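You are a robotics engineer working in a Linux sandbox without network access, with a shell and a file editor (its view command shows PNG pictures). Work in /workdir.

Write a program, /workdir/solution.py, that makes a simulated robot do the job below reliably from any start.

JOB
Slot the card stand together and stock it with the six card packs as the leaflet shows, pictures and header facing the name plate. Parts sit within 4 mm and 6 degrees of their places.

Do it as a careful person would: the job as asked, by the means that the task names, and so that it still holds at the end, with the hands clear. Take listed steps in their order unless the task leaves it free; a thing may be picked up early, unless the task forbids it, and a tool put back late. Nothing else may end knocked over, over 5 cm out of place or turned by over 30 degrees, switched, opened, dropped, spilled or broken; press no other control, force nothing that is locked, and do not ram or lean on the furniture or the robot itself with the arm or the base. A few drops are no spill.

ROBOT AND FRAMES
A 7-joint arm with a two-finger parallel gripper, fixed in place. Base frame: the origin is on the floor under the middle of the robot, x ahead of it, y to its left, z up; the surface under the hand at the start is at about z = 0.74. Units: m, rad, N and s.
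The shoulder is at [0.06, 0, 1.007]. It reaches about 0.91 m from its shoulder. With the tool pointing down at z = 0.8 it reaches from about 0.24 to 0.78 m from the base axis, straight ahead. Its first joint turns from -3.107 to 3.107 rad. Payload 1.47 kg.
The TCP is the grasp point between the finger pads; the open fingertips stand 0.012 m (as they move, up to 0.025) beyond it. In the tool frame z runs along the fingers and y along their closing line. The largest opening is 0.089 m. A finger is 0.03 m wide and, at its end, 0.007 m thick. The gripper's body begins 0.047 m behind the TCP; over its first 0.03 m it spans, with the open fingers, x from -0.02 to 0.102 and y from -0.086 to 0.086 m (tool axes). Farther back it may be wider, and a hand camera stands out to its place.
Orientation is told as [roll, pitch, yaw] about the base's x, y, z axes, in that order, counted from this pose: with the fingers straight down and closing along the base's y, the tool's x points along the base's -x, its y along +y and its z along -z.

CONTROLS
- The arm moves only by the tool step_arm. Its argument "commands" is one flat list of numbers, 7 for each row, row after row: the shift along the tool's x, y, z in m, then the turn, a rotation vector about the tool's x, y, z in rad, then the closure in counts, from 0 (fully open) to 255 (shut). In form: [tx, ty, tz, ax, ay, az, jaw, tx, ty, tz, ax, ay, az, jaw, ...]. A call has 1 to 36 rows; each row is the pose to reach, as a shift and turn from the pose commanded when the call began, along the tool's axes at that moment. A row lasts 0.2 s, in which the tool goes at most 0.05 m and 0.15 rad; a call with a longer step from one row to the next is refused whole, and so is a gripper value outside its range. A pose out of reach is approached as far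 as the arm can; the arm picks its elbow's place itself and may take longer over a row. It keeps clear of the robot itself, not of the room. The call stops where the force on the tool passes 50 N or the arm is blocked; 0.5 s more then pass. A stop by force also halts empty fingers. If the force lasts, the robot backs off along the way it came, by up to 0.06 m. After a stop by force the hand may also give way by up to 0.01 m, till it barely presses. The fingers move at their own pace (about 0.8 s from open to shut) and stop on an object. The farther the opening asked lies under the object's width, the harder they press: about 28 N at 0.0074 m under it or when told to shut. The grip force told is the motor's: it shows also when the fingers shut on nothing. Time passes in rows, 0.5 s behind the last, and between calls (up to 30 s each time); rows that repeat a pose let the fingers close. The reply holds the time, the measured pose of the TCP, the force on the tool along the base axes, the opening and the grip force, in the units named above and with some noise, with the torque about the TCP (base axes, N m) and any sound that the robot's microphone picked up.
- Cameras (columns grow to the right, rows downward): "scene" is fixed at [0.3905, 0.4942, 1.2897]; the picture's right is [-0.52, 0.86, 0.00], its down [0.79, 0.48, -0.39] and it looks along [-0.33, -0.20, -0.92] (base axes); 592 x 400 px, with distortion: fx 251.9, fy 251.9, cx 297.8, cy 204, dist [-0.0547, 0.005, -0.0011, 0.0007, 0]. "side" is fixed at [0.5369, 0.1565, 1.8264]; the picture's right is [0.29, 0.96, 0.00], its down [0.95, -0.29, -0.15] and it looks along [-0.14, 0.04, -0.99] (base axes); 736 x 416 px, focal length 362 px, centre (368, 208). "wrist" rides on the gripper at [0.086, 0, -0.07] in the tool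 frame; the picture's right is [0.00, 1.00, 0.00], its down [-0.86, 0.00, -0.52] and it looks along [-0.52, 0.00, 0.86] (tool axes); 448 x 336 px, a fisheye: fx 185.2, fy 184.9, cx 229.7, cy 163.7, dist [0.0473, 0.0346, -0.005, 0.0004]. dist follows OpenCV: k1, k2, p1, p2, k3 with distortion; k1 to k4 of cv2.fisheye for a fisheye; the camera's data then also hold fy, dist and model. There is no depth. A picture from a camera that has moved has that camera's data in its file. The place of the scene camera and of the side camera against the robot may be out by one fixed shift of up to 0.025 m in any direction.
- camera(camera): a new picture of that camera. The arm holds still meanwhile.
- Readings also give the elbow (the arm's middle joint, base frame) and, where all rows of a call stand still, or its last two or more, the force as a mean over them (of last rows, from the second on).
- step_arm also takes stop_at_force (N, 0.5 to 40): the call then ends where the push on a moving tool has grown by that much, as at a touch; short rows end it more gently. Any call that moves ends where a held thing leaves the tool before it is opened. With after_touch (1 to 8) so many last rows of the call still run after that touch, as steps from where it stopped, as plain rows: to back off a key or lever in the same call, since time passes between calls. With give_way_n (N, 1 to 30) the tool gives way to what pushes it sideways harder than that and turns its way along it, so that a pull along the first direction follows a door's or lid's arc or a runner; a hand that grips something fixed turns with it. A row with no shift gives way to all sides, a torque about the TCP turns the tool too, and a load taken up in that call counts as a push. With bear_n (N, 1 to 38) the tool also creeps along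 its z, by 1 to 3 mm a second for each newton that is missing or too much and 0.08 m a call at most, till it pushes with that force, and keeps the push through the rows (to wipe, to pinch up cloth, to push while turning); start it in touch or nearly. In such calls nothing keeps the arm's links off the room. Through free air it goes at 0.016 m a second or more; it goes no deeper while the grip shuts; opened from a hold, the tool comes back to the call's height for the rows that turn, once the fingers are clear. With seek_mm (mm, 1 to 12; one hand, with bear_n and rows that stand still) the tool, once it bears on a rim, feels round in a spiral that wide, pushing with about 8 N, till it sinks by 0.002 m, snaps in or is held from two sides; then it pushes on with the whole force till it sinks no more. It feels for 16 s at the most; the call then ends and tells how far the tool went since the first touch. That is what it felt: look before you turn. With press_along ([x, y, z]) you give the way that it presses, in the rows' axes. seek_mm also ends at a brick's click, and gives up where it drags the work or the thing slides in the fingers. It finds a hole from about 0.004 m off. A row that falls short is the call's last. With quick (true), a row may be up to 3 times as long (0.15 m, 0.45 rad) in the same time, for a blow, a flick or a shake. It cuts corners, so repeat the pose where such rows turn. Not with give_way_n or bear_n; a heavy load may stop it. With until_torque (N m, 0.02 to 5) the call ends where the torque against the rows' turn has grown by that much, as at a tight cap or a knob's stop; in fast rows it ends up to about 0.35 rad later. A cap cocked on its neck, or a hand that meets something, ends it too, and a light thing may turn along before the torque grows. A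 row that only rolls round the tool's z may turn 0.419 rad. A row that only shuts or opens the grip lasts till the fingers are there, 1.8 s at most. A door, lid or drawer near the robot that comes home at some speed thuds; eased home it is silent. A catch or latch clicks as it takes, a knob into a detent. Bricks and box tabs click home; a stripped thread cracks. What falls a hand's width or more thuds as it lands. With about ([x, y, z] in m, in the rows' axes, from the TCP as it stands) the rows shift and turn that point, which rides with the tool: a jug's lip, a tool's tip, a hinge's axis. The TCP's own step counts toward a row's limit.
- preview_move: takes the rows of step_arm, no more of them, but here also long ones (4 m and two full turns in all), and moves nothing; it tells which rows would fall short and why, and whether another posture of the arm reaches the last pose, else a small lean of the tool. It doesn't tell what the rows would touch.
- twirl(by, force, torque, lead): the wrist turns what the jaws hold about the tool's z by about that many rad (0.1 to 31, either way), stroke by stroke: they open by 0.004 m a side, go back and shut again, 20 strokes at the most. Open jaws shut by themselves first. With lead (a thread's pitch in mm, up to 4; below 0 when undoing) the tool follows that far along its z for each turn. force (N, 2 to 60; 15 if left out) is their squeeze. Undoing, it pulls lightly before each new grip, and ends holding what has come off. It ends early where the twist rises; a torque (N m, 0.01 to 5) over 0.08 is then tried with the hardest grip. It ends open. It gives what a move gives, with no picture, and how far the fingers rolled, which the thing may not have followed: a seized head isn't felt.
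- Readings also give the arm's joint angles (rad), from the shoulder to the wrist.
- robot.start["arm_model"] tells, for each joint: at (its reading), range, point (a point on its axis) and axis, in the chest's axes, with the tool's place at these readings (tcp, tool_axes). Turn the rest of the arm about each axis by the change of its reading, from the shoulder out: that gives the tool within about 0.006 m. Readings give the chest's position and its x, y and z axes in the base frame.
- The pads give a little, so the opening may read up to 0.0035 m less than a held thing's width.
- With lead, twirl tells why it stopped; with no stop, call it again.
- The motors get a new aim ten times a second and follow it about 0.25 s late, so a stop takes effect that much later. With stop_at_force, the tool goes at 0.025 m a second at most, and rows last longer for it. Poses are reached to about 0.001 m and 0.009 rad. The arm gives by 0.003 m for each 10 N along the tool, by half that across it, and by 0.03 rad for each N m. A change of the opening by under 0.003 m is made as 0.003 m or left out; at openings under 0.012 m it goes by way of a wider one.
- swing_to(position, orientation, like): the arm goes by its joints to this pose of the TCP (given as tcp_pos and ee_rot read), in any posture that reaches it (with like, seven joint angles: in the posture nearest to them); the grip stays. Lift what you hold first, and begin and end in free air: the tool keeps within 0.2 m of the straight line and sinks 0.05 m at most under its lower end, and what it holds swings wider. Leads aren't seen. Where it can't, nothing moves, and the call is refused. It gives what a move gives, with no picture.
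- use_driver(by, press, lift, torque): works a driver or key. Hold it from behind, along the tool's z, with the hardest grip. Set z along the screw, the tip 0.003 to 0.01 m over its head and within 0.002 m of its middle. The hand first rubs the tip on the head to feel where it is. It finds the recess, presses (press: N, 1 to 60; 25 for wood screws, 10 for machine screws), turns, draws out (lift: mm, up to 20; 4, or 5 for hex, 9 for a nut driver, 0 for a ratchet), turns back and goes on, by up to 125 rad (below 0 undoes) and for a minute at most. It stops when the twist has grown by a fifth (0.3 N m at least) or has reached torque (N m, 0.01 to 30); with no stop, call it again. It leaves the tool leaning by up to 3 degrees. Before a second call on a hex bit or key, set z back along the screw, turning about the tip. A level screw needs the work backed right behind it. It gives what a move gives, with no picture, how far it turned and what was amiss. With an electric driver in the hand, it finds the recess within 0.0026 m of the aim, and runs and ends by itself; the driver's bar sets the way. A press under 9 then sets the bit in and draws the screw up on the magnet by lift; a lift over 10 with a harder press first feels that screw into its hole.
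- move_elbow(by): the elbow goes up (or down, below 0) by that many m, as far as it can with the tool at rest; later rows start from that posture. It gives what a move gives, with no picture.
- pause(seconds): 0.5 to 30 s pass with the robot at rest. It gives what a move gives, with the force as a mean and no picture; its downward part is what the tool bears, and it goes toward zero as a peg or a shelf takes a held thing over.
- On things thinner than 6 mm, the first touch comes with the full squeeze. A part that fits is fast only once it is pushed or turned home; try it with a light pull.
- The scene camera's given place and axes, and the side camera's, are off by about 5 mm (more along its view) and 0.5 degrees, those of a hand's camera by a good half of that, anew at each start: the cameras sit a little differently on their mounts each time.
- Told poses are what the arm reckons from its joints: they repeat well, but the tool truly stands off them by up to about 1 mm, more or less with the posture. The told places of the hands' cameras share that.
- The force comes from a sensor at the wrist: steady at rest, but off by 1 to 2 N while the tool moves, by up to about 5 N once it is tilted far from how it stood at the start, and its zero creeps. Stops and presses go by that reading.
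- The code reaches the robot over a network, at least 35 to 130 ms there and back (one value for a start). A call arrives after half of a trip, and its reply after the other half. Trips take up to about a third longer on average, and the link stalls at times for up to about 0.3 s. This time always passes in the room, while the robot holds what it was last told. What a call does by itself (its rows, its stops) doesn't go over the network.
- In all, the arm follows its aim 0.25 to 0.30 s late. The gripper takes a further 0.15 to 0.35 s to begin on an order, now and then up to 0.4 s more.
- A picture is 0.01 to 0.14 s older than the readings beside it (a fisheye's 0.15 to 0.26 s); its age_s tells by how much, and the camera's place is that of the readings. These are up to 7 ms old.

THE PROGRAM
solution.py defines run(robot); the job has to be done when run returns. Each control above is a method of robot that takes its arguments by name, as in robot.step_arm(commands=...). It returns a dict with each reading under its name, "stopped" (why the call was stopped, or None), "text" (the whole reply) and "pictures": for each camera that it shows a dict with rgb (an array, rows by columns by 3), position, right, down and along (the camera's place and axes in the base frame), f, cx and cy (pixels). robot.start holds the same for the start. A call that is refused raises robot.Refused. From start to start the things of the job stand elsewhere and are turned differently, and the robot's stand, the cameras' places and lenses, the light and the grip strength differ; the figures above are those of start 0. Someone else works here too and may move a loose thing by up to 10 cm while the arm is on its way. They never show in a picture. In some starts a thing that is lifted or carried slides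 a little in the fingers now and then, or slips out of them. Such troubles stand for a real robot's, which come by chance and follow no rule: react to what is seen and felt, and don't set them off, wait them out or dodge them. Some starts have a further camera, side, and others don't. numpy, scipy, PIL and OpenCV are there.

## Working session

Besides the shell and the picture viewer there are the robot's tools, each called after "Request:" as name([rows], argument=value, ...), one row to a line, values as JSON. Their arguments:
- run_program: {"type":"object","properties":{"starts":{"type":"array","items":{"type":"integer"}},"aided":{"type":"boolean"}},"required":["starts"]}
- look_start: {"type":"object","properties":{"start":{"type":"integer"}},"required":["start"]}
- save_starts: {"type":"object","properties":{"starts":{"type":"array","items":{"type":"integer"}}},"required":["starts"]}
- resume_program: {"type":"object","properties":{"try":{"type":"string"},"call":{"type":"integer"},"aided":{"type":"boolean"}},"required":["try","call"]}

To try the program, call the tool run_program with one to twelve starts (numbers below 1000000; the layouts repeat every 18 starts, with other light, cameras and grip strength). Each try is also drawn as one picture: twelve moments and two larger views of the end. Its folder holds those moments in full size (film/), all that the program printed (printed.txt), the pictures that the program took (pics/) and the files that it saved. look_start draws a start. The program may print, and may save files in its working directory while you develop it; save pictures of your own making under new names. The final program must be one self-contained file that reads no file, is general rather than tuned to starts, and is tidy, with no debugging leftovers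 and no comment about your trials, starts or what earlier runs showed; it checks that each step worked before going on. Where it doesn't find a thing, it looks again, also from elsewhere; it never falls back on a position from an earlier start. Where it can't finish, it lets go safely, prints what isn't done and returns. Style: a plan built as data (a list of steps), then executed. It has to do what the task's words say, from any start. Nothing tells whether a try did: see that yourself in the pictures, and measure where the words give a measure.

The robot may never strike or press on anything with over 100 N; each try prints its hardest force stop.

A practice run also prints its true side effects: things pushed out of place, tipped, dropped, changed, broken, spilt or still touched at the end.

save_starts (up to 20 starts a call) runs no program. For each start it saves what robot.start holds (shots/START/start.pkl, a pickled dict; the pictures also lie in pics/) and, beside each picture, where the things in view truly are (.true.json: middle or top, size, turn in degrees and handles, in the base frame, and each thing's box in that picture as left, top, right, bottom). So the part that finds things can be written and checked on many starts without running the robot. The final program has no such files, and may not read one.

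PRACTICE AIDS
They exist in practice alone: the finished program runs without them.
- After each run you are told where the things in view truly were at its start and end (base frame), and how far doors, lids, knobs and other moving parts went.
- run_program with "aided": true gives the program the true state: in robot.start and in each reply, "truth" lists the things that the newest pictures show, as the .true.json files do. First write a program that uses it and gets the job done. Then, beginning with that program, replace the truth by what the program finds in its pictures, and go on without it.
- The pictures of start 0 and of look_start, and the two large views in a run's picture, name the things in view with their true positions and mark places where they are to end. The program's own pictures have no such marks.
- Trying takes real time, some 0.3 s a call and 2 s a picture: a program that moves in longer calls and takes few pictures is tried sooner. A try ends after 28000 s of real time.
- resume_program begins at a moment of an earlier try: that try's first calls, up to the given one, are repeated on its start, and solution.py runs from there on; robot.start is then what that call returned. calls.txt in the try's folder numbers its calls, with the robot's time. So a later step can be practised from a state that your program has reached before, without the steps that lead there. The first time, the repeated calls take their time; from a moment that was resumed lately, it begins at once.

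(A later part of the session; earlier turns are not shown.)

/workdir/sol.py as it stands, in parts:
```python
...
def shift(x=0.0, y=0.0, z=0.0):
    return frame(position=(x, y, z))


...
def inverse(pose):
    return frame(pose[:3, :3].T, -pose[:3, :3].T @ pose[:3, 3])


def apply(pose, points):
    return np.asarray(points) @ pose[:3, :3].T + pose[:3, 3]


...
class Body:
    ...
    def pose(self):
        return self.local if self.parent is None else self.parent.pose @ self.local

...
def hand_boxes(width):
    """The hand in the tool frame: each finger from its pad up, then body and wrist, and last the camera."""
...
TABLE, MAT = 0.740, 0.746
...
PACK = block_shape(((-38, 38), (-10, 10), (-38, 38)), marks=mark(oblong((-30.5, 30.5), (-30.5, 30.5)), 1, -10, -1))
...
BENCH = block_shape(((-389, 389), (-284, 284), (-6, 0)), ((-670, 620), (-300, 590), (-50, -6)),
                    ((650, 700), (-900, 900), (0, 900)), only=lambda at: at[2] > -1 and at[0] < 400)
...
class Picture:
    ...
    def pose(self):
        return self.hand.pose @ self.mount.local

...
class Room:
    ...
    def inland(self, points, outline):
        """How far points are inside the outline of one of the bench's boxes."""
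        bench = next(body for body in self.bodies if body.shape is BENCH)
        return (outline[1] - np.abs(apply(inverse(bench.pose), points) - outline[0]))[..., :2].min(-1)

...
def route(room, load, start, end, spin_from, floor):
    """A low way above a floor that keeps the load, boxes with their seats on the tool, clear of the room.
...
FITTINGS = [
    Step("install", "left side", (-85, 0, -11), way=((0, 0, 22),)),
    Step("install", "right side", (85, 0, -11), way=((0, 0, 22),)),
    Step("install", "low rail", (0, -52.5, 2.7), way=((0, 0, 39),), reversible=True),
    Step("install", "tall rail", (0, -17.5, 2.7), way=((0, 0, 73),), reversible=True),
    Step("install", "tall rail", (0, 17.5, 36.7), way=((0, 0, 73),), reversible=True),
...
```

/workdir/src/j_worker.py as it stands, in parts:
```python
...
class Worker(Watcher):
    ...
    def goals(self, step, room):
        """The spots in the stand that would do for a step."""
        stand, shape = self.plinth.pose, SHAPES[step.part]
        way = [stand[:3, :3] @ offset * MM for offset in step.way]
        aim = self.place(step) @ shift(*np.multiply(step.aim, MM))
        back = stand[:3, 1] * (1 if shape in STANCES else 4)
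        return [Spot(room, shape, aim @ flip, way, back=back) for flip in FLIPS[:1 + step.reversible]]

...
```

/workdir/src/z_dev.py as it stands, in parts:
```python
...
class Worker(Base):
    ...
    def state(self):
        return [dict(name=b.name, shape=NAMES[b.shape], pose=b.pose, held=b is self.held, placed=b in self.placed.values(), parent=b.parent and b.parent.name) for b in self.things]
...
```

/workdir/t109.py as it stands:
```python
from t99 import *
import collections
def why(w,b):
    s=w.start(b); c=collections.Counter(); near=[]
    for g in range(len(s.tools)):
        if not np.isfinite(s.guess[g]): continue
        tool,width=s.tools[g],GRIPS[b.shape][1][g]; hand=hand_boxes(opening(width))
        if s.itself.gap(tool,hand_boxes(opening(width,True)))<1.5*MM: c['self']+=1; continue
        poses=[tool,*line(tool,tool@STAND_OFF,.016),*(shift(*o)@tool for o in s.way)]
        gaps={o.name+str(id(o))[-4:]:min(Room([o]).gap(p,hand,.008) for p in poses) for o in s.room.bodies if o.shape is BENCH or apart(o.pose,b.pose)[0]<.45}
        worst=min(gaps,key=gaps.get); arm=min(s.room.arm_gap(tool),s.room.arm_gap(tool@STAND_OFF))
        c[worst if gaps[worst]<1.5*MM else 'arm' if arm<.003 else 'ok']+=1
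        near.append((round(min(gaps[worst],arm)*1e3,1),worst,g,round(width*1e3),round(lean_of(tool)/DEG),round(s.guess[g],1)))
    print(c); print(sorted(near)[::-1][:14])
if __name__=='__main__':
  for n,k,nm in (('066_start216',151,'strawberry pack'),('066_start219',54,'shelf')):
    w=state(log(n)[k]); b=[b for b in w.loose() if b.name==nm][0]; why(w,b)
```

View /workdir/runs/080_start316/film.png

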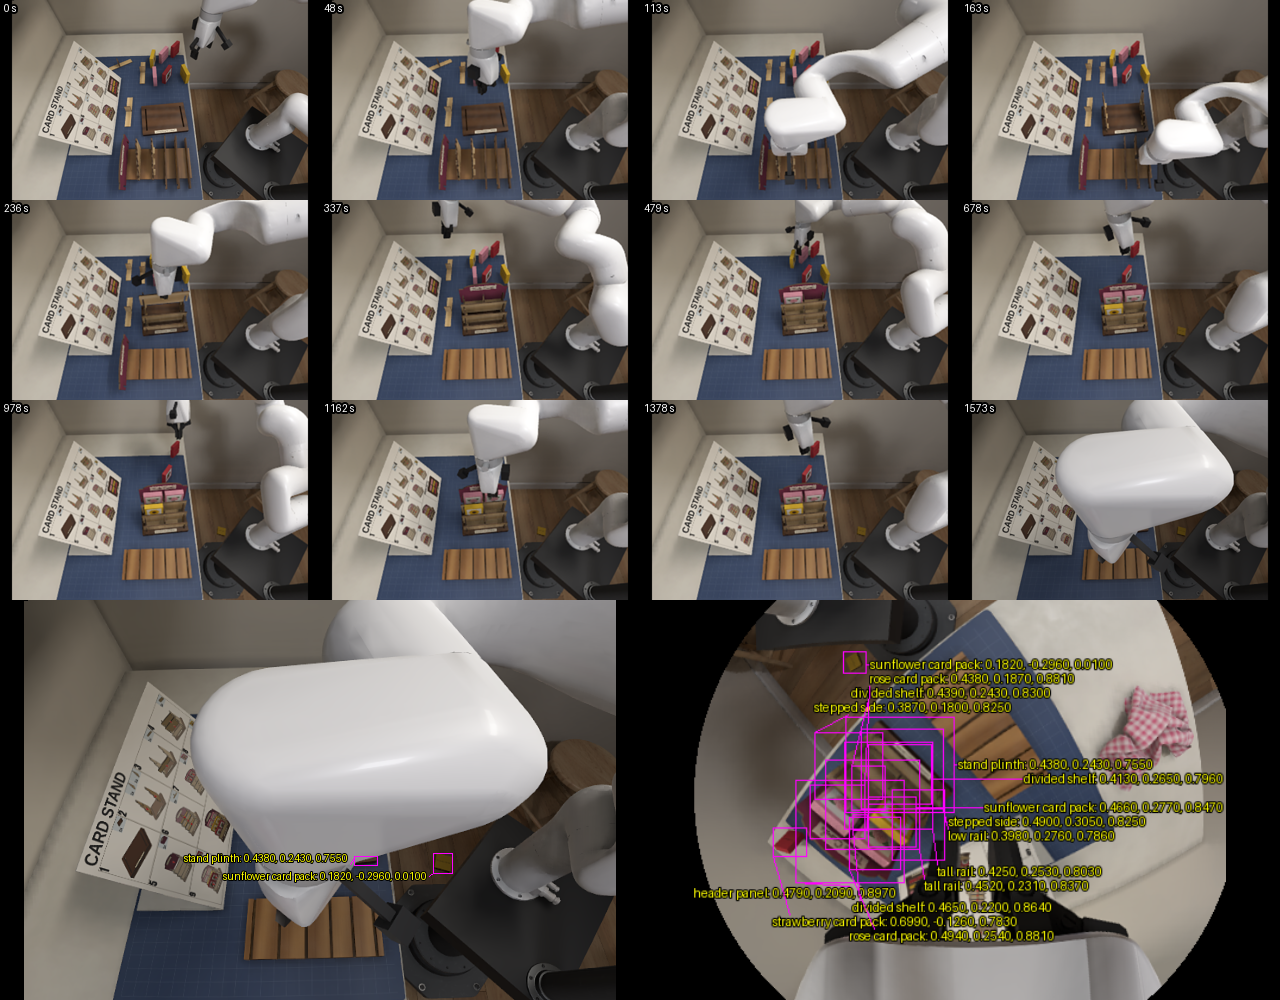

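```bash
cd /workdir && cat > t133.py <<'E'
from t109 import *
L=log('080_start316'); w=state(L[79]); 
P=np.array([L[k]['pic']['position'] for k in (80,81,82)]); print('eyes',P)
l=L[79]; b=w.things[l['index']]; hand=l['hand']; local=inverse(hand)@b.pose
st=FITTINGS[12] if FITTINGS[11] in w.placed else FITTINGS[11]
room=w.room(b); goal=w.goals(st,room)[0]; end=shift(*goal.way[0])@goal.pose@inverse(local); start=shift(z=.018)@hand
legs=route(room,[(np.eye(4),hand_boxes(.074)),(local,PACK.boxes)],start,end,-l['q'][6],MAT+.085)
print([len(x) for x in legs])
for T in sum(legs,[])[::3]:
    p=T[:3,3]; print(p.round(3),'edge',round(room.inland(p,BENCH.boxes[1]),3),'stand',(apply(inverse(w.plinth.pose),p)*1e3).round())
E
python3 t133.py | tail -36
```

```text
{'l': 982, 'r': 982, 'low': 998, 'tall': 1046, 'head': 838, 'shelf': 1766, 'pack': 2704}
eyes [[0.377 0.325 1.046]
 [0.511 0.222 1.046]
 [0.387 0.108 1.066]]
[17, 65, 9]
[0.738 0.026 0.85 ] edge 0.207 stand [-24. 370.  86.]
[0.738 0.026 0.894] edge 0.207 stand [-24. 370. 130.]
[0.738 0.026 0.937] edge 0.207 stand [-24. 370. 173.]
[0.735 0.026 0.981] edge 0.205 stand [-22. 368. 217.]
[0.717 0.025 1.025] edge 0.192 stand [-10. 354. 261.]
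[0.693 0.024 1.068] edge 0.174 stand [  6. 337. 304.]
[0.685 0.04  1.083] edge 0.181 stand [ -2. 320. 319.]
[0.684 0.066 1.083] edge 0.198 stand [-20. 303. 319.]
[0.679 0.09  1.083] edge 0.212 stand [-36. 284. 319.]
[0.675 0.114 1.083] edge 0.226 stand [-52. 265. 319.]
[0.67  0.136 1.083] edge 0.239 stand [-66. 247. 319.]
[0.666 0.159 1.083] edge 0.252 stand [-81. 230. 319.]
[0.66  0.179 1.083] edge 0.263 stand [-93. 212. 319.]
[0.653 0.199 1.083] edge 0.272 stand [-103.  194.  319.]
[0.647 0.217 1.083] edge 0.281 stand [-113.  178.  319.]
[0.64  0.233 1.083] edge 0.287 stand [-121.  162.  319.]
[0.628 0.246 1.083] edge 0.288 stand [-124.  145.  319.]
[0.61  0.253 1.083] edge 0.281 stand [-118.  127.  319.]
[0.591 0.259 1.083] edge 0.272 stand [-110.  109.  319.]
[0.572 0.261 1.083] edge 0.26 stand [-100.   92.  319.]
[0.552 0.262 1.083] edge 0.247 stand [-87.  76. 319.]
[0.531 0.26  1.083] edge 0.231 stand [-73.  61. 319.]
[0.51  0.256 1.083] edge 0.213 stand [-56.  47. 319.]
[0.488 0.251 1.083] edge 0.195 stand [-38.  34. 319.]
[0.466 0.244 1.083] edge 0.174 stand [-19.  22. 319.]
[0.444 0.236 1.083] edge 0.153 stand [  1.  10. 319.]
[0.422 0.227 1.083] edge 0.132 stand [ 22.  -1. 319.]
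[0.4   0.217 1.083] edge 0.11 stand [ 43. -12. 319.]
[0.4   0.217 1.042] edge 0.11 stand [ 43. -12. 278.]
[0.4   0.217 1.001] edge 0.11 stand [ 43. -12. 237.]
[0.4   0.217 0.96 ] edge 0.11 stand [ 43. -12. 196.]
```

```bash
cd /workdir; rm -rf src_bak_ctx15b; cp -r src src_bak_ctx15b
```

```text
(no output)
```

Request:
run_program(starts=[324,325,326,327,328,329,330,331,332,333,334,335], aided=true)

```text
start 324: the program ran to its end; ended at 867 s after 405 calls; force stops 0; side effects: none; picture: runs/081_start324/film.png
truly, at the start (base frame, m): stand plinth middle [0.458, 0.323, 0.755], turned 149.0 degrees; stepped side middle [0.274, 0.508, 0.824], turned -135.0 degrees; stepped side middle [0.318, 0.552, 0.824], turned -135.0 degrees; low rail middle [0.178, 0.411, 0.771], turned -45.0 degrees; tall rail middle [0.21, 0.443, 0.788], turned -45.0 degrees; tall rail middle [0.241, 0.475, 0.788], turned -45.0 degrees; header panel middle [0.354, 0.589, 0.814], turned -45.0 degrees; divided shelf middle [0.675, 0.202, 0.772], turned -45.0 degrees; strawberry card pack middle [0.537, 0.148, 0.784], turned -42.0 degrees; strawberry card pack middle [0.574, 0.021, 0.784], turned -49.0 degrees; divided shelf middle [0.807, 0.273, 0.772], turned 7.0 degrees; sunflower card pack middle [0.665, 0.114, 0.784], turned -42.0 degrees; sunflower card pack middle [0.653, 0.047, 0.784], turned -71.0 degrees; divided shelf middle [0.539, 0.42, 0.772], turned -45.0 degrees; rose card pack middle [0.583, 0.195, 0.784], turned -42.0 degrees; rose card pack middle [0.581, -0.047, 0.784], turned -58.0 degrees
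truly, at the end (base frame, m): stand plinth middle [0.458, 0.323, 0.755], turned 149.0 degrees; stepped side middle [0.528, 0.281, 0.825], turned 149.0 degrees; stepped side middle [0.389, 0.364, 0.825], turned 149.0 degrees; low rail middle [0.485, 0.367, 0.786], turned 149.0 degrees; tall rail middle [0.467, 0.337, 0.803], turned -31.0 degrees; tall rail middle [0.449, 0.307, 0.837], turned -31.0 degrees; header panel middle [0.431, 0.278, 0.897], turned 149.0 degrees; divided shelf middle [0.439, 0.293, 0.864], turned 149.0 degrees; strawberry card pack middle [0.514, 0.33, 0.813], turned 149.0 degrees; strawberry card pack middle [0.44, 0.374, 0.813], turned 150.0 degrees; divided shelf middle [0.477, 0.351, 0.796], turned -31.0 degrees; sunflower card pack middle [0.495, 0.301, 0.847], turned 149.0 degrees; sunflower card pack middle [0.421, 0.344, 0.847], turned 150.0 degrees; divided shelf middle [0.457, 0.322, 0.83], turned -31.0 degrees; rose card pack middle [0.404, 0.315, 0.881], turned 150.0 degrees; rose card pack middle [0.478, 0.271, 0.881], turned 150.0 degrees
The stand is built and stocked.
review left side redo []; review tall rail redo []; t310 #43 TROUBLE the part slipped out of the fingers shelf z0.834; lose shelf; move shelf aside w29 lean 25>25; move rose pack aside w20 lean 0>0; t577 #77 TROUBLE the part slipped out of the fingers rose pack z0.996; lose rose pack; t775 #106 TROUBLE the part slipped out of the fingers strawberry pack z0.939; lose strawberry pack | worst 1.6

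start 325: the program ran to its end; ended at 746 s after 385 calls; force stops 0; side effects: none; picture: runs/081_start325/film.png
truly, at the start (base frame, m): stand plinth middle [0.249, 0.343, 0.755], turned -141.0 degrees; stepped side middle [0.088, 0.597, 0.824], turned -131.0 degrees; stepped side middle [0.129, 0.644, 0.824], turned -131.0 degrees; low rail middle [-0.002, 0.494, 0.771], turned -41.0 degrees; tall rail middle [0.027, 0.528, 0.788], turned -41.0 degrees; tall rail middle [0.057, 0.562, 0.788], turned -41.0 degrees; header panel middle [0.162, 0.682, 0.814], turned -41.0 degrees; divided shelf middle [0.514, 0.302, 0.772], turned -38.0 degrees; strawberry card pack middle [0.371, 0.253, 0.784], turned -38.0 degrees; strawberry card pack middle [0.448, 0.076, 0.784], turned 82.0 degrees; divided shelf middle [0.588, 0.32, 0.772], turned -46.0 degrees; sunflower card pack middle [0.474, 0.241, 0.784], turned -125.0 degrees; sunflower card pack middle [0.34, 0.178, 0.784], turned -13.0 degrees; divided shelf middle [0.349, 0.566, 0.772], turned -40.0 degrees; rose card pack middle [0.536, 0.172, 0.784], turned 120.0 degrees; rose card pack middle [0.612, 0.392, 0.784], turned 148.0 degrees
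truly, at the end (base frame, m): stand plinth middle [0.249, 0.343, 0.755], turned -141.0 degrees; stepped side middle [0.312, 0.394, 0.825], turned -141.0 degrees; stepped side middle [0.187, 0.292, 0.825], turned -141.0 degrees; low rail middle [0.216, 0.384, 0.786], turned 39.0 degrees; tall rail middle [0.239, 0.356, 0.803], turned 39.0 degrees; tall rail middle [0.261, 0.329, 0.837], turned -141.0 degrees; header panel middle [0.282, 0.302, 0.897], turned -141.0 degrees; divided shelf middle [0.272, 0.316, 0.864], turned 39.0 degrees; strawberry card pack middle [0.194, 0.343, 0.813], turned -141.0 degrees; strawberry card pack middle [0.26, 0.399, 0.813], turned -141.0 degrees; divided shelf middle [0.25, 0.343, 0.83], turned 39.0 degrees; sunflower card pack middle [0.216, 0.316, 0.847], turned -141.0 degrees; sunflower card pack middle [0.283, 0.371, 0.847], turned -141.0 degrees; divided shelf middle [0.228, 0.369, 0.796], turned -141.0 degrees; rose card pack middle [0.304, 0.343, 0.881], turned -141.0 degrees; rose card pack middle [0.238, 0.289, 0.881], turned -140.0 degrees
The stand is built and stocked.
review right side redo []; review tall rail redo []; lose rose pack; t321 #46 TROUBLE the rose pack is not where it was None z0.855; t658 #96 TROUBLE the part slipped out of the fingers strawberry pack z1.067; lose strawberry pack | worst 1.9

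start 326: the program ran to its end; ended at 918 s after 439 calls; force stops 0; side effects: none; picture: runs/081_start326/film.png
truly, at the start (base frame, m): stand plinth middle [0.53, 0.276, 0.755], turned -45.0 degrees; stepped side middle [0.365, 0.464, 0.824], turned -135.0 degrees; stepped side middle [0.409, 0.508, 0.824], turned -135.0 degrees; low rail middle [0.269, 0.368, 0.771], turned -45.0 degrees; tall rail middle [0.301, 0.4, 0.788], turned -45.0 degrees; tall rail middle [0.332, 0.431, 0.788], turned -45.0 degrees; header panel middle [0.445, 0.544, 0.814], turned -45.0 degrees; divided shelf middle [0.764, 0.156, 0.772], turned -45.0 degrees; strawberry card pack middle [0.758, -0.031, 0.784], turned 110.0 degrees; strawberry card pack middle [0.731, -0.146, 0.75], turned -157.0 degrees; divided shelf middle [0.802, 0.035, 0.772], turned 145.0 degrees; sunflower card pack middle [0.887, 0.194, 0.784], turned -26.0 degrees; sunflower card pack middle [0.632, -0.038, 0.784], turned -79.0 degrees; divided shelf middle [0.629, 0.375, 0.772], turned -45.0 degrees; rose card pack middle [0.672, 0.148, 0.784], turned -42.0 degrees; rose card pack middle [0.692, 0.035, 0.784], turned 120.0 degrees
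truly, at the end (base frame, m): stand plinth middle [0.531, 0.276, 0.755], turned -45.0 degrees; stepped side middle [0.474, 0.334, 0.825], turned -45.0 degrees; stepped side middle [0.589, 0.219, 0.825], turned -45.0 degrees; low rail middle [0.494, 0.239, 0.786], turned -45.0 degrees; tall rail middle [0.519, 0.264, 0.803], turned 135.0 degrees; tall rail middle [0.544, 0.289, 0.837], turned 135.0 degrees; header panel middle [0.568, 0.314, 0.897], turned -45.0 degrees; divided shelf middle [0.532, 0.277, 0.83], turned -45.0 degrees; strawberry card pack middle [0.536, 0.221, 0.813], turned -45.0 degrees; strawberry card pack middle [0.476, 0.283, 0.813], turned -45.0 degrees; divided shelf middle [0.556, 0.302, 0.864], turned 135.0 degrees; sunflower card pack middle [0.562, 0.247, 0.847], turned -45.0 degrees; sunflower card pack middle [0.501, 0.307, 0.847], turned -45.0 degrees; divided shelf middle [0.507, 0.252, 0.796], turned 135.0 degrees; rose card pack middle [0.526, 0.332, 0.881], turned -45.0 degrees; rose card pack middle [0.587, 0.271, 0.881], turned -45.0 degrees
The stand is built and stocked.
move sunflower pack aside w20 lean 45>45; lose left side; review left side redo ['left side']; review right side redo []; move rose pack aside w20 lean 0>0; move strawberry pack aside w76 lean 0>0; t773 #101 TROUBLE the fingers missed the strawberry pack strawberry pack z0.771; lose strawberry pack; centred strawberry pack | worst 1.9

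start 327: the program ran to its end; ended at 731 s after 353 calls; force stops 0; side effects: none; picture: runs/081_start327/film.png
truly, at the start (base frame, m): stand plinth middle [0.46, 0.205, 0.755], turned -45.0 degrees; stepped side middle [0.295, 0.393, 0.824], turned -135.0 degrees; stepped side middle [0.338, 0.437, 0.824], turned -135.0 degrees; low rail middle [0.198, 0.297, 0.771], turned -45.0 degrees; tall rail middle [0.23, 0.329, 0.788], turned -45.0 degrees; tall rail middle [0.262, 0.361, 0.788], turned -45.0 degrees; header panel middle [0.375, 0.474, 0.814], turned -45.0 degrees; divided shelf middle [0.693, 0.085, 0.772], turned -45.0 degrees; strawberry card pack middle [0.555, 0.032, 0.784], turned -42.0 degrees; strawberry card pack middle [0.631, 0.012, 0.784], turned -53.0 degrees; divided shelf middle [0.803, 0.147, 0.772], turned -142.0 degrees; sunflower card pack middle [0.783, -0.002, 0.784], turned 73.0 degrees; sunflower card pack middle [0.681, -0.029, 0.784], turned -131.0 degrees; divided shelf middle [0.62, 0.226, 0.772], turned 136.0 degrees; rose card pack middle [0.485, -0.048, 0.784], turned -49.0 degrees; rose card pack middle [0.718, -0.082, 0.784], turned -145.0 degrees
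truly, at the end (base frame, m): stand plinth middle [0.46, 0.205, 0.755], turned -45.0 degrees; stepped side middle [0.403, 0.262, 0.825], turned -45.0 degrees; stepped side middle [0.517, 0.148, 0.825], turned -45.0 degrees; low rail middle [0.423, 0.168, 0.786], turned 135.0 degrees; tall rail middle [0.448, 0.193, 0.803], turned -45.0 degrees; tall rail middle [0.472, 0.218, 0.837], turned -45.0 degrees; header panel middle [0.497, 0.243, 0.897], turned -45.0 degrees; divided shelf middle [0.485, 0.231, 0.864], turned -45.0 degrees; strawberry card pack middle [0.404, 0.21, 0.813], turned -45.0 degrees; strawberry card pack middle [0.465, 0.15, 0.813], turned -45.0 degrees; divided shelf middle [0.436, 0.181, 0.796], turned -45.0 degrees; sunflower card pack middle [0.489, 0.175, 0.847], turned -45.0 degrees; sunflower card pack middle [0.428, 0.236, 0.847], turned -45.0 degrees; divided shelf middle [0.46, 0.206, 0.83], turned -45.0 degrees; rose card pack middle [0.454, 0.26, 0.881], turned -44.0 degrees; rose card pack middle [0.514, 0.199, 0.881], turned -45.0 degrees
The stand is built and stocked.
review header redo []; lose strawberry pack; t304 #41 TROUBLE the strawberry pack is not where it was None z0.856; move shelf aside w29 lean 15>15 | worst 2.4

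start 328: the program ran to its end; ended at 730 s after 383 calls; force stops 0; side effects: none; picture: runs/081_start328/film.png
truly, at the start (base frame, m): stand plinth middle [0.495, 0.265, 0.755], turned 56.0 degrees; stepped side middle [0.368, 0.431, 0.824], turned -135.0 degrees; stepped side middle [0.412, 0.475, 0.824], turned -135.0 degrees; low rail middle [0.272, 0.335, 0.771], turned -45.0 degrees; tall rail middle [0.304, 0.366, 0.788], turned -45.0 degrees; tall rail middle [0.336, 0.398, 0.788], turned -45.0 degrees; header panel middle [0.448, 0.512, 0.814], turned -45.0 degrees; divided shelf middle [0.768, 0.124, 0.772], turned -45.0 degrees; strawberry card pack middle [0.63, 0.07, 0.784], turned -42.0 degrees; strawberry card pack middle [0.632, -0.038, 0.784], turned -115.0 degrees; divided shelf middle [0.881, 0.161, 0.772], turned 17.0 degrees; sunflower card pack middle [0.757, 0.035, 0.784], turned -42.0 degrees; sunflower card pack middle [0.757, -0.036, 0.784], turned 126.0 degrees; divided shelf middle [0.679, 0.247, 0.772], turned 44.0 degrees; rose card pack middle [0.676, 0.116, 0.784], turned -42.0 degrees; rose card pack middle [0.722, -0.096, 0.784], turned -129.0 degrees
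truly, at the end (base frame, m): stand plinth middle [0.495, 0.265, 0.755], turned 56.0 degrees; stepped side middle [0.449, 0.199, 0.825], turned 56.0 degrees; stepped side middle [0.541, 0.332, 0.825], turned 56.0 degrees; low rail middle [0.538, 0.236, 0.786], turned -124.0 degrees; tall rail middle [0.509, 0.256, 0.803], turned -124.0 degrees; tall rail middle [0.48, 0.275, 0.837], turned 56.0 degrees; header panel middle [0.451, 0.295, 0.897], turned 56.0 degrees; divided shelf middle [0.523, 0.247, 0.796], turned 56.0 degrees; strawberry card pack middle [0.549, 0.281, 0.813], turned 55.0 degrees; strawberry card pack middle [0.501, 0.21, 0.813], turned 56.0 degrees; divided shelf middle [0.466, 0.286, 0.864], turned -124.0 degrees; sunflower card pack middle [0.52, 0.301, 0.847], turned 56.0 degrees; sunflower card pack middle [0.471, 0.23, 0.847], turned 55.0 degrees; divided shelf middle [0.495, 0.266, 0.83], turned -125.0 degrees; rose card pack middle [0.442, 0.251, 0.881], turned 55.0 degrees; rose card pack middle [0.491, 0.321, 0.881], turned 55.0 degrees
The stand is built and stocked.
move shelf aside w29 lean 35>35; review left side redo []; swung tall rail -0.2 0.2 -8.9 -0.5 1.5 -0.5; lose shelf; t348 #46 TROUBLE the shelf is not where it was None z0.855; lose shelf; t377 #50 TROUBLE the shelf is not where it was None z0.856; centred rose pack | worst 1.4

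start 329: the program ran to its end; ended at 848 s after 409 calls; force stops 0; side effects: none; picture: runs/081_start329/film.png
truly, at the start (base frame, m): stand plinth middle [0.395, 0.319, 0.755], turned -155.0 degrees; stepped side middle [0.259, 0.5, 0.824], turned -135.0 degrees; stepped side middle [0.303, 0.543, 0.824], turned -135.0 degrees; low rail middle [0.163, 0.403, 0.771], turned -45.0 degrees; tall rail middle [0.194, 0.435, 0.788], turned -45.0 degrees; tall rail middle [0.226, 0.467, 0.788], turned -45.0 degrees; header panel middle [0.339, 0.58, 0.814], turned -45.0 degrees; divided shelf middle [0.63, 0.2, 0.772], turned 146.0 degrees; strawberry card pack middle [0.52, 0.138, 0.784], turned -42.0 degrees; strawberry card pack middle [0.615, -0.035, 0.784], turned 113.0 degrees; divided shelf middle [0.704, 0.237, 0.772], turned -45.0 degrees; sunflower card pack middle [0.789, 0.26, 0.784], turned -92.0 degrees; sunflower card pack middle [0.474, 0.092, 0.784], turned -49.0 degrees; divided shelf middle [0.523, 0.41, 0.772], turned -45.0 degrees; rose card pack middle [0.566, 0.184, 0.784], turned -42.0 degrees; rose card pack middle [0.73, 0.078, 0.784], turned -153.0 degrees
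truly, at the end (base frame, m): stand plinth middle [0.395, 0.319, 0.755], turned -155.0 degrees; stepped side middle [0.469, 0.353, 0.825], turned -155.0 degrees; stepped side middle [0.322, 0.285, 0.825], turned -155.0 degrees; low rail middle [0.374, 0.367, 0.786], turned 25.0 degrees; tall rail middle [0.388, 0.334, 0.803], turned 25.0 degrees; tall rail middle [0.403, 0.302, 0.837], turned -155.0 degrees; header panel middle [0.417, 0.271, 0.897], turned -155.0 degrees; divided shelf middle [0.411, 0.286, 0.864], turned 25.0 degrees; strawberry card pack middle [0.42, 0.368, 0.813], turned -155.0 degrees; strawberry card pack middle [0.342, 0.333, 0.813], turned -155.0 degrees; divided shelf middle [0.396, 0.318, 0.83], turned 25.0 degrees; sunflower card pack middle [0.358, 0.3, 0.847], turned -155.0 degrees; sunflower card pack middle [0.435, 0.338, 0.847], turned -155.0 degrees; divided shelf middle [0.381, 0.35, 0.796], turned -155.0 degrees; rose card pack middle [0.45, 0.305, 0.881], turned -155.0 degrees; rose card pack middle [0.371, 0.268, 0.881], turned -155.0 degrees
The stand is built and stocked.
review left side redo []; review right side redo []; t355 #51 TROUBLE the part slipped out of the fingers shelf z0.948; lose shelf; move shelf aside w4 lean 15>0; move shelf aside w4 lean 28>62; lose sunflower pack; t563 #73 TROUBLE the sunflower pack is not where it was None z0.862 | worst 2.1

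start 330: the program ran to its end; ended at 667 s after 336 calls; force stops 0; side effects: none; picture: runs/081_start330/film.png
truly, at the start (base frame, m): stand plinth middle [0.391, 0.175, 0.755], turned 149.0 degrees; stepped side middle [0.287, 0.416, 0.824], turned -135.0 degrees; stepped side middle [0.331, 0.46, 0.824], turned -135.0 degrees; low rail middle [0.191, 0.32, 0.771], turned -45.0 degrees; tall rail middle [0.222, 0.351, 0.788], turned -45.0 degrees; tall rail middle [0.254, 0.383, 0.788], turned -45.0 degrees; header panel middle [0.368, 0.496, 0.814], turned -45.0 degrees; divided shelf middle [0.685, 0.107, 0.772], turned -45.0 degrees; strawberry card pack middle [0.604, 0.064, 0.784], turned -114.0 degrees; strawberry card pack middle [0.598, -0.092, 0.784], turned 120.0 degrees; divided shelf middle [0.731, 0.153, 0.772], turned -45.0 degrees; sunflower card pack middle [0.747, -0.021, 0.784], turned 48.0 degrees; sunflower card pack middle [0.674, 0.001, 0.784], turned 131.0 degrees; divided shelf middle [0.551, 0.326, 0.772], turned -45.0 degrees; rose card pack middle [0.798, 0.154, 0.784], turned 126.0 degrees; rose card pack middle [0.542, 0.0, 0.784], turned -63.0 degrees
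truly, at the end (base frame, m): stand plinth middle [0.391, 0.175, 0.755], turned 149.0 degrees; stepped side middle [0.46, 0.134, 0.825], turned 149.0 degrees; stepped side middle [0.322, 0.217, 0.825], turned 149.0 degrees; low rail middle [0.418, 0.22, 0.786], turned 149.0 degrees; tall rail middle [0.4, 0.19, 0.803], turned -31.0 degrees; tall rail middle [0.382, 0.16, 0.837], turned -31.0 degrees; header panel middle [0.364, 0.13, 0.897], turned 149.0 degrees; divided shelf middle [0.372, 0.146, 0.864], turned 149.0 degrees; strawberry card pack middle [0.372, 0.228, 0.813], turned 149.0 degrees; strawberry card pack middle [0.446, 0.183, 0.813], turned 149.0 degrees; divided shelf middle [0.391, 0.175, 0.83], turned 149.0 degrees; sunflower card pack middle [0.428, 0.153, 0.847], turned 149.0 degrees; sunflower card pack middle [0.355, 0.197, 0.847], turned 149.0 degrees; divided shelf middle [0.408, 0.205, 0.796], turned -31.0 degrees; rose card pack middle [0.336, 0.167, 0.881], turned 149.0 degrees; rose card pack middle [0.41, 0.123, 0.881], turned 150.0 degrees
The stand is built and stocked.
move rose pack aside w76 lean 15>15; centred sunflower pack | worst 1.6

start 331: the program ran to its end; ended at 823 s after 388 calls; force stops 0; side effects: none; picture: runs/081_start331/film.png
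truly, at the start (base frame, m): stand plinth middle [0.486, 0.253, 0.755], turned -41.0 degrees; stepped side middle [0.39, 0.484, 0.824], turned -137.0 degrees; stepped side middle [0.435, 0.527, 0.824], turned -137.0 degrees; low rail middle [0.291, 0.39, 0.771], turned -47.0 degrees; tall rail middle [0.323, 0.421, 0.788], turned -47.0 degrees; tall rail middle [0.356, 0.452, 0.788], turned -47.0 degrees; header panel middle [0.472, 0.562, 0.814], turned -47.0 degrees; divided shelf middle [0.78, 0.165, 0.772], turned -47.0 degrees; strawberry card pack middle [0.863, 0.063, 0.784], turned 7.0 degrees; strawberry card pack middle [0.634, 0.015, 0.784], turned -52.0 degrees; divided shelf middle [0.91, 0.187, 0.772], turned -93.0 degrees; sunflower card pack middle [0.696, 0.067, 0.784], turned 43.0 degrees; sunflower card pack middle [0.676, 0.145, 0.784], turned -143.0 degrees; divided shelf middle [0.604, 0.38, 0.772], turned 91.0 degrees; rose card pack middle [0.685, -0.096, 0.784], turned 124.0 degrees; rose card pack middle [0.741, -0.053, 0.784], turned 55.0 degrees
truly, at the end (base frame, m): stand plinth middle [0.486, 0.253, 0.755], turned -41.0 degrees; stepped side middle [0.426, 0.307, 0.825], turned -41.0 degrees; stepped side middle [0.547, 0.199, 0.825], turned -41.0 degrees; low rail middle [0.451, 0.214, 0.786], turned 139.0 degrees; tall rail middle [0.475, 0.24, 0.803], turned -41.0 degrees; tall rail middle [0.498, 0.266, 0.837], turned 139.0 degrees; header panel middle [0.521, 0.293, 0.897], turned -41.0 degrees; divided shelf middle [0.464, 0.227, 0.796], turned -41.0 degrees; strawberry card pack middle [0.495, 0.197, 0.813], turned -42.0 degrees; strawberry card pack middle [0.431, 0.255, 0.813], turned -41.0 degrees; divided shelf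 middle [0.51, 0.28, 0.864], turned -41.0 degrees; sunflower card pack middle [0.453, 0.28, 0.847], turned -42.0 degrees; sunflower card pack middle [0.518, 0.223, 0.847], turned -42.0 degrees; divided shelf middle [0.487, 0.253, 0.83], turned -41.0 degrees; rose card pack middle [0.477, 0.307, 0.881], turned -41.0 degrees; rose card pack middle [0.542, 0.251, 0.881], turned -41.0 degrees
The stand is built and stocked.
move shelf aside w4 lean 45>45; review right side redo []; review tall rail redo []; t430 #59 TROUBLE the shelf has shifted in the fingers shelf z0.884; lose shelf; move strawberry pack aside w20 lean 25>25; t747 #101 TROUBLE the part slipped out of the fingers strawberry pack z0.852; lose strawberry pack | worst 2.0

start 332: the program ran to its end; ended at 879 s after 423 calls; force stops 0; side effects: none; picture: runs/081_start332/film.png
truly, at the start (base frame, m): stand plinth middle [0.448, 0.146, 0.755], turned 78.0 degrees; stepped side middle [0.33, 0.358, 0.824], turned -135.0 degrees; stepped side middle [0.374, 0.402, 0.824], turned -135.0 degrees; low rail middle [0.233, 0.262, 0.771], turned -45.0 degrees; tall rail middle [0.265, 0.293, 0.788], turned -45.0 degrees; tall rail middle [0.297, 0.325, 0.788], turned -45.0 degrees; header panel middle [0.41, 0.438, 0.814], turned -45.0 degrees; divided shelf middle [0.728, 0.049, 0.772], turned -45.0 degrees; strawberry card pack middle [0.804, -0.071, 0.784], turned 42.0 degrees; strawberry card pack middle [0.766, -0.183, 0.753], turned 75.0 degrees; divided shelf middle [0.861, 0.091, 0.772], turned -148.0 degrees; sunflower card pack middle [0.718, -0.039, 0.784], turned -42.0 degrees; sunflower card pack middle [0.577, -0.03, 0.784], turned 32.0 degrees; divided shelf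 middle [0.594, 0.269, 0.772], turned -45.0 degrees; rose card pack middle [0.636, 0.042, 0.784], turned -42.0 degrees; rose card pack middle [0.653, -0.088, 0.784], turned 95.0 degrees
truly, at the end (base frame, m): stand plinth middle [0.448, 0.146, 0.755], turned 78.0 degrees; stepped side middle [0.431, 0.067, 0.825], turned 78.0 degrees; stepped side middle [0.465, 0.225, 0.825], turned 78.0 degrees; low rail middle [0.499, 0.135, 0.786], turned 78.0 degrees; tall rail middle [0.465, 0.142, 0.803], turned -102.0 degrees; tall rail middle [0.431, 0.15, 0.837], turned -102.0 degrees; header panel middle [0.397, 0.157, 0.897], turned 78.0 degrees; divided shelf middle [0.447, 0.146, 0.83], turned 78.0 degrees; strawberry card pack middle [0.491, 0.181, 0.813], turned 78.0 degrees; strawberry card pack middle [0.473, 0.096, 0.813], turned 78.0 degrees; divided shelf middle [0.481, 0.138, 0.796], turned -102.0 degrees; sunflower card pack middle [0.457, 0.187, 0.847], turned 77.0 degrees; sunflower card pack middle [0.438, 0.104, 0.847], turned 78.0 degrees; divided shelf middle [0.413, 0.153, 0.864], turned 78.0 degrees; rose card pack middle [0.404, 0.112, 0.881], turned 78.0 degrees; rose card pack middle [0.423, 0.196, 0.881], turned 78.0 degrees
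The stand is built and stocked.
review left side redo []; review right side redo []; review tall rail redo []; review header redo []; move shelf aside w29 lean 35>35; t625 #89 TROUBLE the part slipped out of the fingers sunflower pack z0.925; lose sunflower pack; move strawberry pack aside w76 lean 52>35; read turned strawberry pack; move strawberry pack aside w76 lean 25>65; move strawberry pack aside w76 lean 28>62; centred strawberry pack | worst 1.6

start 333: the program ran to its end; ended at 819 s after 412 calls; force stops 0; side effects: none; picture: runs/081_start333/film.png
truly, at the start (base frame, m): stand plinth middle [0.486, 0.257, 0.755], turned 54.0 degrees; stepped side middle [0.307, 0.453, 0.824], turned -131.0 degrees; stepped side middle [0.348, 0.5, 0.824], turned -131.0 degrees; low rail middle [0.218, 0.35, 0.771], turned -41.0 degrees; tall rail middle [0.248, 0.384, 0.788], turned -41.0 degrees; tall rail middle [0.277, 0.418, 0.788], turned -41.0 degrees; header panel middle [0.382, 0.539, 0.814], turned -41.0 degrees; divided shelf middle [0.727, 0.174, 0.772], turned -41.0 degrees; strawberry card pack middle [0.593, 0.111, 0.784], turned -38.0 degrees; strawberry card pack middle [0.676, 0.002, 0.784], turned 20.0 degrees; divided shelf middle [0.84, 0.242, 0.772], turned 23.0 degrees; sunflower card pack middle [0.723, 0.085, 0.784], turned -38.0 degrees; sunflower card pack middle [0.555, 0.049, 0.784], turned 62.0 degrees; divided shelf middle [0.565, 0.404, 0.772], turned -47.0 degrees; rose card pack middle [0.584, -0.031, 0.784], turned -49.0 degrees; rose card pack middle [0.771, 0.024, 0.784], turned -135.0 degrees
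truly, at the end (base frame, m): stand plinth middle [0.486, 0.258, 0.755], turned 54.0 degrees; stepped side middle [0.437, 0.192, 0.825], turned 54.0 degrees; stepped side middle [0.533, 0.323, 0.825], turned 54.0 degrees; low rail middle [0.527, 0.227, 0.786], turned 54.0 degrees; tall rail middle [0.499, 0.247, 0.803], turned 54.0 degrees; tall rail middle [0.471, 0.268, 0.837], turned 54.0 degrees; header panel middle [0.443, 0.289, 0.897], turned 54.0 degrees; divided shelf middle [0.457, 0.278, 0.864], turned 54.0 degrees; strawberry card pack middle [0.488, 0.203, 0.813], turned 54.0 degrees; strawberry card pack middle [0.54, 0.272, 0.813], turned 53.0 degrees; divided shelf middle [0.485, 0.259, 0.83], turned 54.0 degrees; sunflower card pack middle [0.46, 0.224, 0.847], turned 54.0 degrees; sunflower card pack middle [0.511, 0.293, 0.847], turned 53.0 degrees; divided shelf middle [0.513, 0.238, 0.796], turned -126.0 degrees; rose card pack middle [0.432, 0.244, 0.881], turned 54.0 degrees; rose card pack middle [0.483, 0.314, 0.881], turned 54.0 degrees
The stand is built and stocked.
move shelf aside w29 lean 25>25; t196 #25 TROUBLE the part slipped out of the fingers low rail z0.876; lose low rail; swung tall rail 0.8 0.0 -12.9 0.0 -1.6 -0.3; review tall rail redo []; t485 #63 TROUBLE the shelf has shifted in the fingers shelf z0.958 | worst 1.5

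start 334: the program ran to its end; ended at 719 s after 358 calls; force stops 0; side effects: none; picture: runs/081_start334/film.png
truly, at the start (base frame, m): stand plinth middle [0.437, 0.243, 0.755], turned -129.0 degrees; stepped side middle [0.324, 0.421, 0.824], turned -134.0 degrees; stepped side middle [0.367, 0.465, 0.824], turned -134.0 degrees; low rail middle [0.229, 0.323, 0.771], turned -44.0 degrees; tall rail middle [0.26, 0.355, 0.788], turned -44.0 degrees; tall rail middle [0.292, 0.387, 0.788], turned -44.0 degrees; header panel middle [0.403, 0.502, 0.814], turned -44.0 degrees; divided shelf middle [0.727, 0.118, 0.772], turned -44.0 degrees; strawberry card pack middle [0.598, 0.054, 0.784], turned -74.0 degrees; strawberry card pack middle [0.699, -0.126, 0.783], turned 102.0 degrees; divided shelf middle [0.869, 0.179, 0.772], turned 75.0 degrees; sunflower card pack middle [0.737, 0.026, 0.784], turned -55.0 degrees; sunflower card pack middle [0.531, -0.017, 0.784], turned -27.0 degrees; divided shelf middle [0.59, 0.335, 0.772], turned -44.0 degrees; rose card pack middle [0.635, 0.109, 0.784], turned -41.0 degrees; rose card pack middle [0.714, -0.042, 0.784], turned 102.0 degrees
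truly, at the end (base frame, m): stand plinth middle [0.437, 0.243, 0.755], turned -130.0 degrees; stepped side middle [0.489, 0.305, 0.825], turned -130.0 degrees; stepped side middle [0.386, 0.18, 0.825], turned -130.0 degrees; low rail middle [0.397, 0.276, 0.786], turned 50.0 degrees; tall rail middle [0.424, 0.254, 0.803], turned 50.0 degrees; tall rail middle [0.451, 0.231, 0.837], turned 50.0 degrees; header panel middle [0.478, 0.209, 0.897], turned -129.0 degrees; divided shelf middle [0.466, 0.221, 0.864], turned -129.0 degrees; strawberry card pack middle [0.385, 0.233, 0.813], turned -130.0 degrees; strawberry card pack middle [0.438, 0.3, 0.813], turned -130.0 degrees; divided shelf middle [0.439, 0.243, 0.83], turned 51.0 degrees; sunflower card pack middle [0.41, 0.21, 0.847], turned -129.0 degrees; sunflower card pack middle [0.465, 0.276, 0.847], turned -129.0 degrees; divided shelf middle [0.412, 0.265, 0.796], turned 50.0 degrees; rose card pack middle [0.493, 0.254, 0.881], turned -130.0 degrees; rose card pack middle [0.437, 0.188, 0.881], turned -130.0 degrees
The stand is built and stocked.
move shelf aside w4 lean 35>35; review header redo [] | worst 2.0

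start 335: the program ran to its end; ended at 686 s after 339 calls; force stops 0; side effects: none; picture: runs/081_start335/film.png
truly, at the start (base frame, m): stand plinth middle [0.493, 0.207, 0.755], turned -138.0 degrees; stepped side middle [0.371, 0.399, 0.824], turned -134.0 degrees; stepped side middle [0.414, 0.443, 0.824], turned -134.0 degrees; low rail middle [0.276, 0.301, 0.771], turned -44.0 degrees; tall rail middle [0.307, 0.333, 0.788], turned -44.0 degrees; tall rail middle [0.339, 0.365, 0.788], turned -44.0 degrees; header panel middle [0.45, 0.48, 0.814], turned -44.0 degrees; divided shelf middle [0.797, 0.093, 0.772], turned 125.0 degrees; strawberry card pack middle [0.636, 0.04, 0.784], turned -41.0 degrees; strawberry card pack middle [0.634, -0.113, 0.784], turned -38.0 degrees; divided shelf middle [0.801, 0.178, 0.772], turned 140.0 degrees; sunflower card pack middle [0.771, 0.023, 0.784], turned -41.0 degrees; sunflower card pack middle [0.591, -0.006, 0.784], turned -48.0 degrees; divided shelf middle [0.663, 0.293, 0.772], turned 132.0 degrees; rose card pack middle [0.699, 0.075, 0.784], turned -112.0 degrees; rose card pack middle [0.813, -0.064, 0.784], turned -65.0 degrees
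truly, at the end (base frame, m): stand plinth middle [0.493, 0.207, 0.755], turned -138.0 degrees; stepped side middle [0.554, 0.26, 0.825], turned -139.0 degrees; stepped side middle [0.433, 0.153, 0.825], turned -139.0 degrees; low rail middle [0.458, 0.246, 0.786], turned 42.0 degrees; tall rail middle [0.482, 0.219, 0.803], turned -138.0 degrees; tall rail middle [0.505, 0.193, 0.837], turned 42.0 degrees; header panel middle [0.528, 0.167, 0.897], turned -138.0 degrees; divided shelf middle [0.516, 0.18, 0.864], turned 42.0 degrees; strawberry card pack middle [0.503, 0.262, 0.813], turned -138.0 degrees; strawberry card pack middle [0.438, 0.204, 0.813], turned -138.0 degrees; divided shelf middle [0.494, 0.207, 0.83], turned 41.0 degrees; sunflower card pack middle [0.461, 0.179, 0.847], turned -138.0 degrees; sunflower card pack middle [0.526, 0.235, 0.847], turned -139.0 degrees; divided shelf middle [0.471, 0.232, 0.796], turned -139.0 degrees; rose card pack middle [0.486, 0.152, 0.881], turned -138.0 degrees; rose card pack middle [0.549, 0.209, 0.881], turned -139.0 degrees
The stand is built and stocked.
review tall rail redo []; swung strawberry pack -0.4 5.7 -10.6 2.9 -0.1 -0.2; centred strawberry pack | worst 1.7
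```

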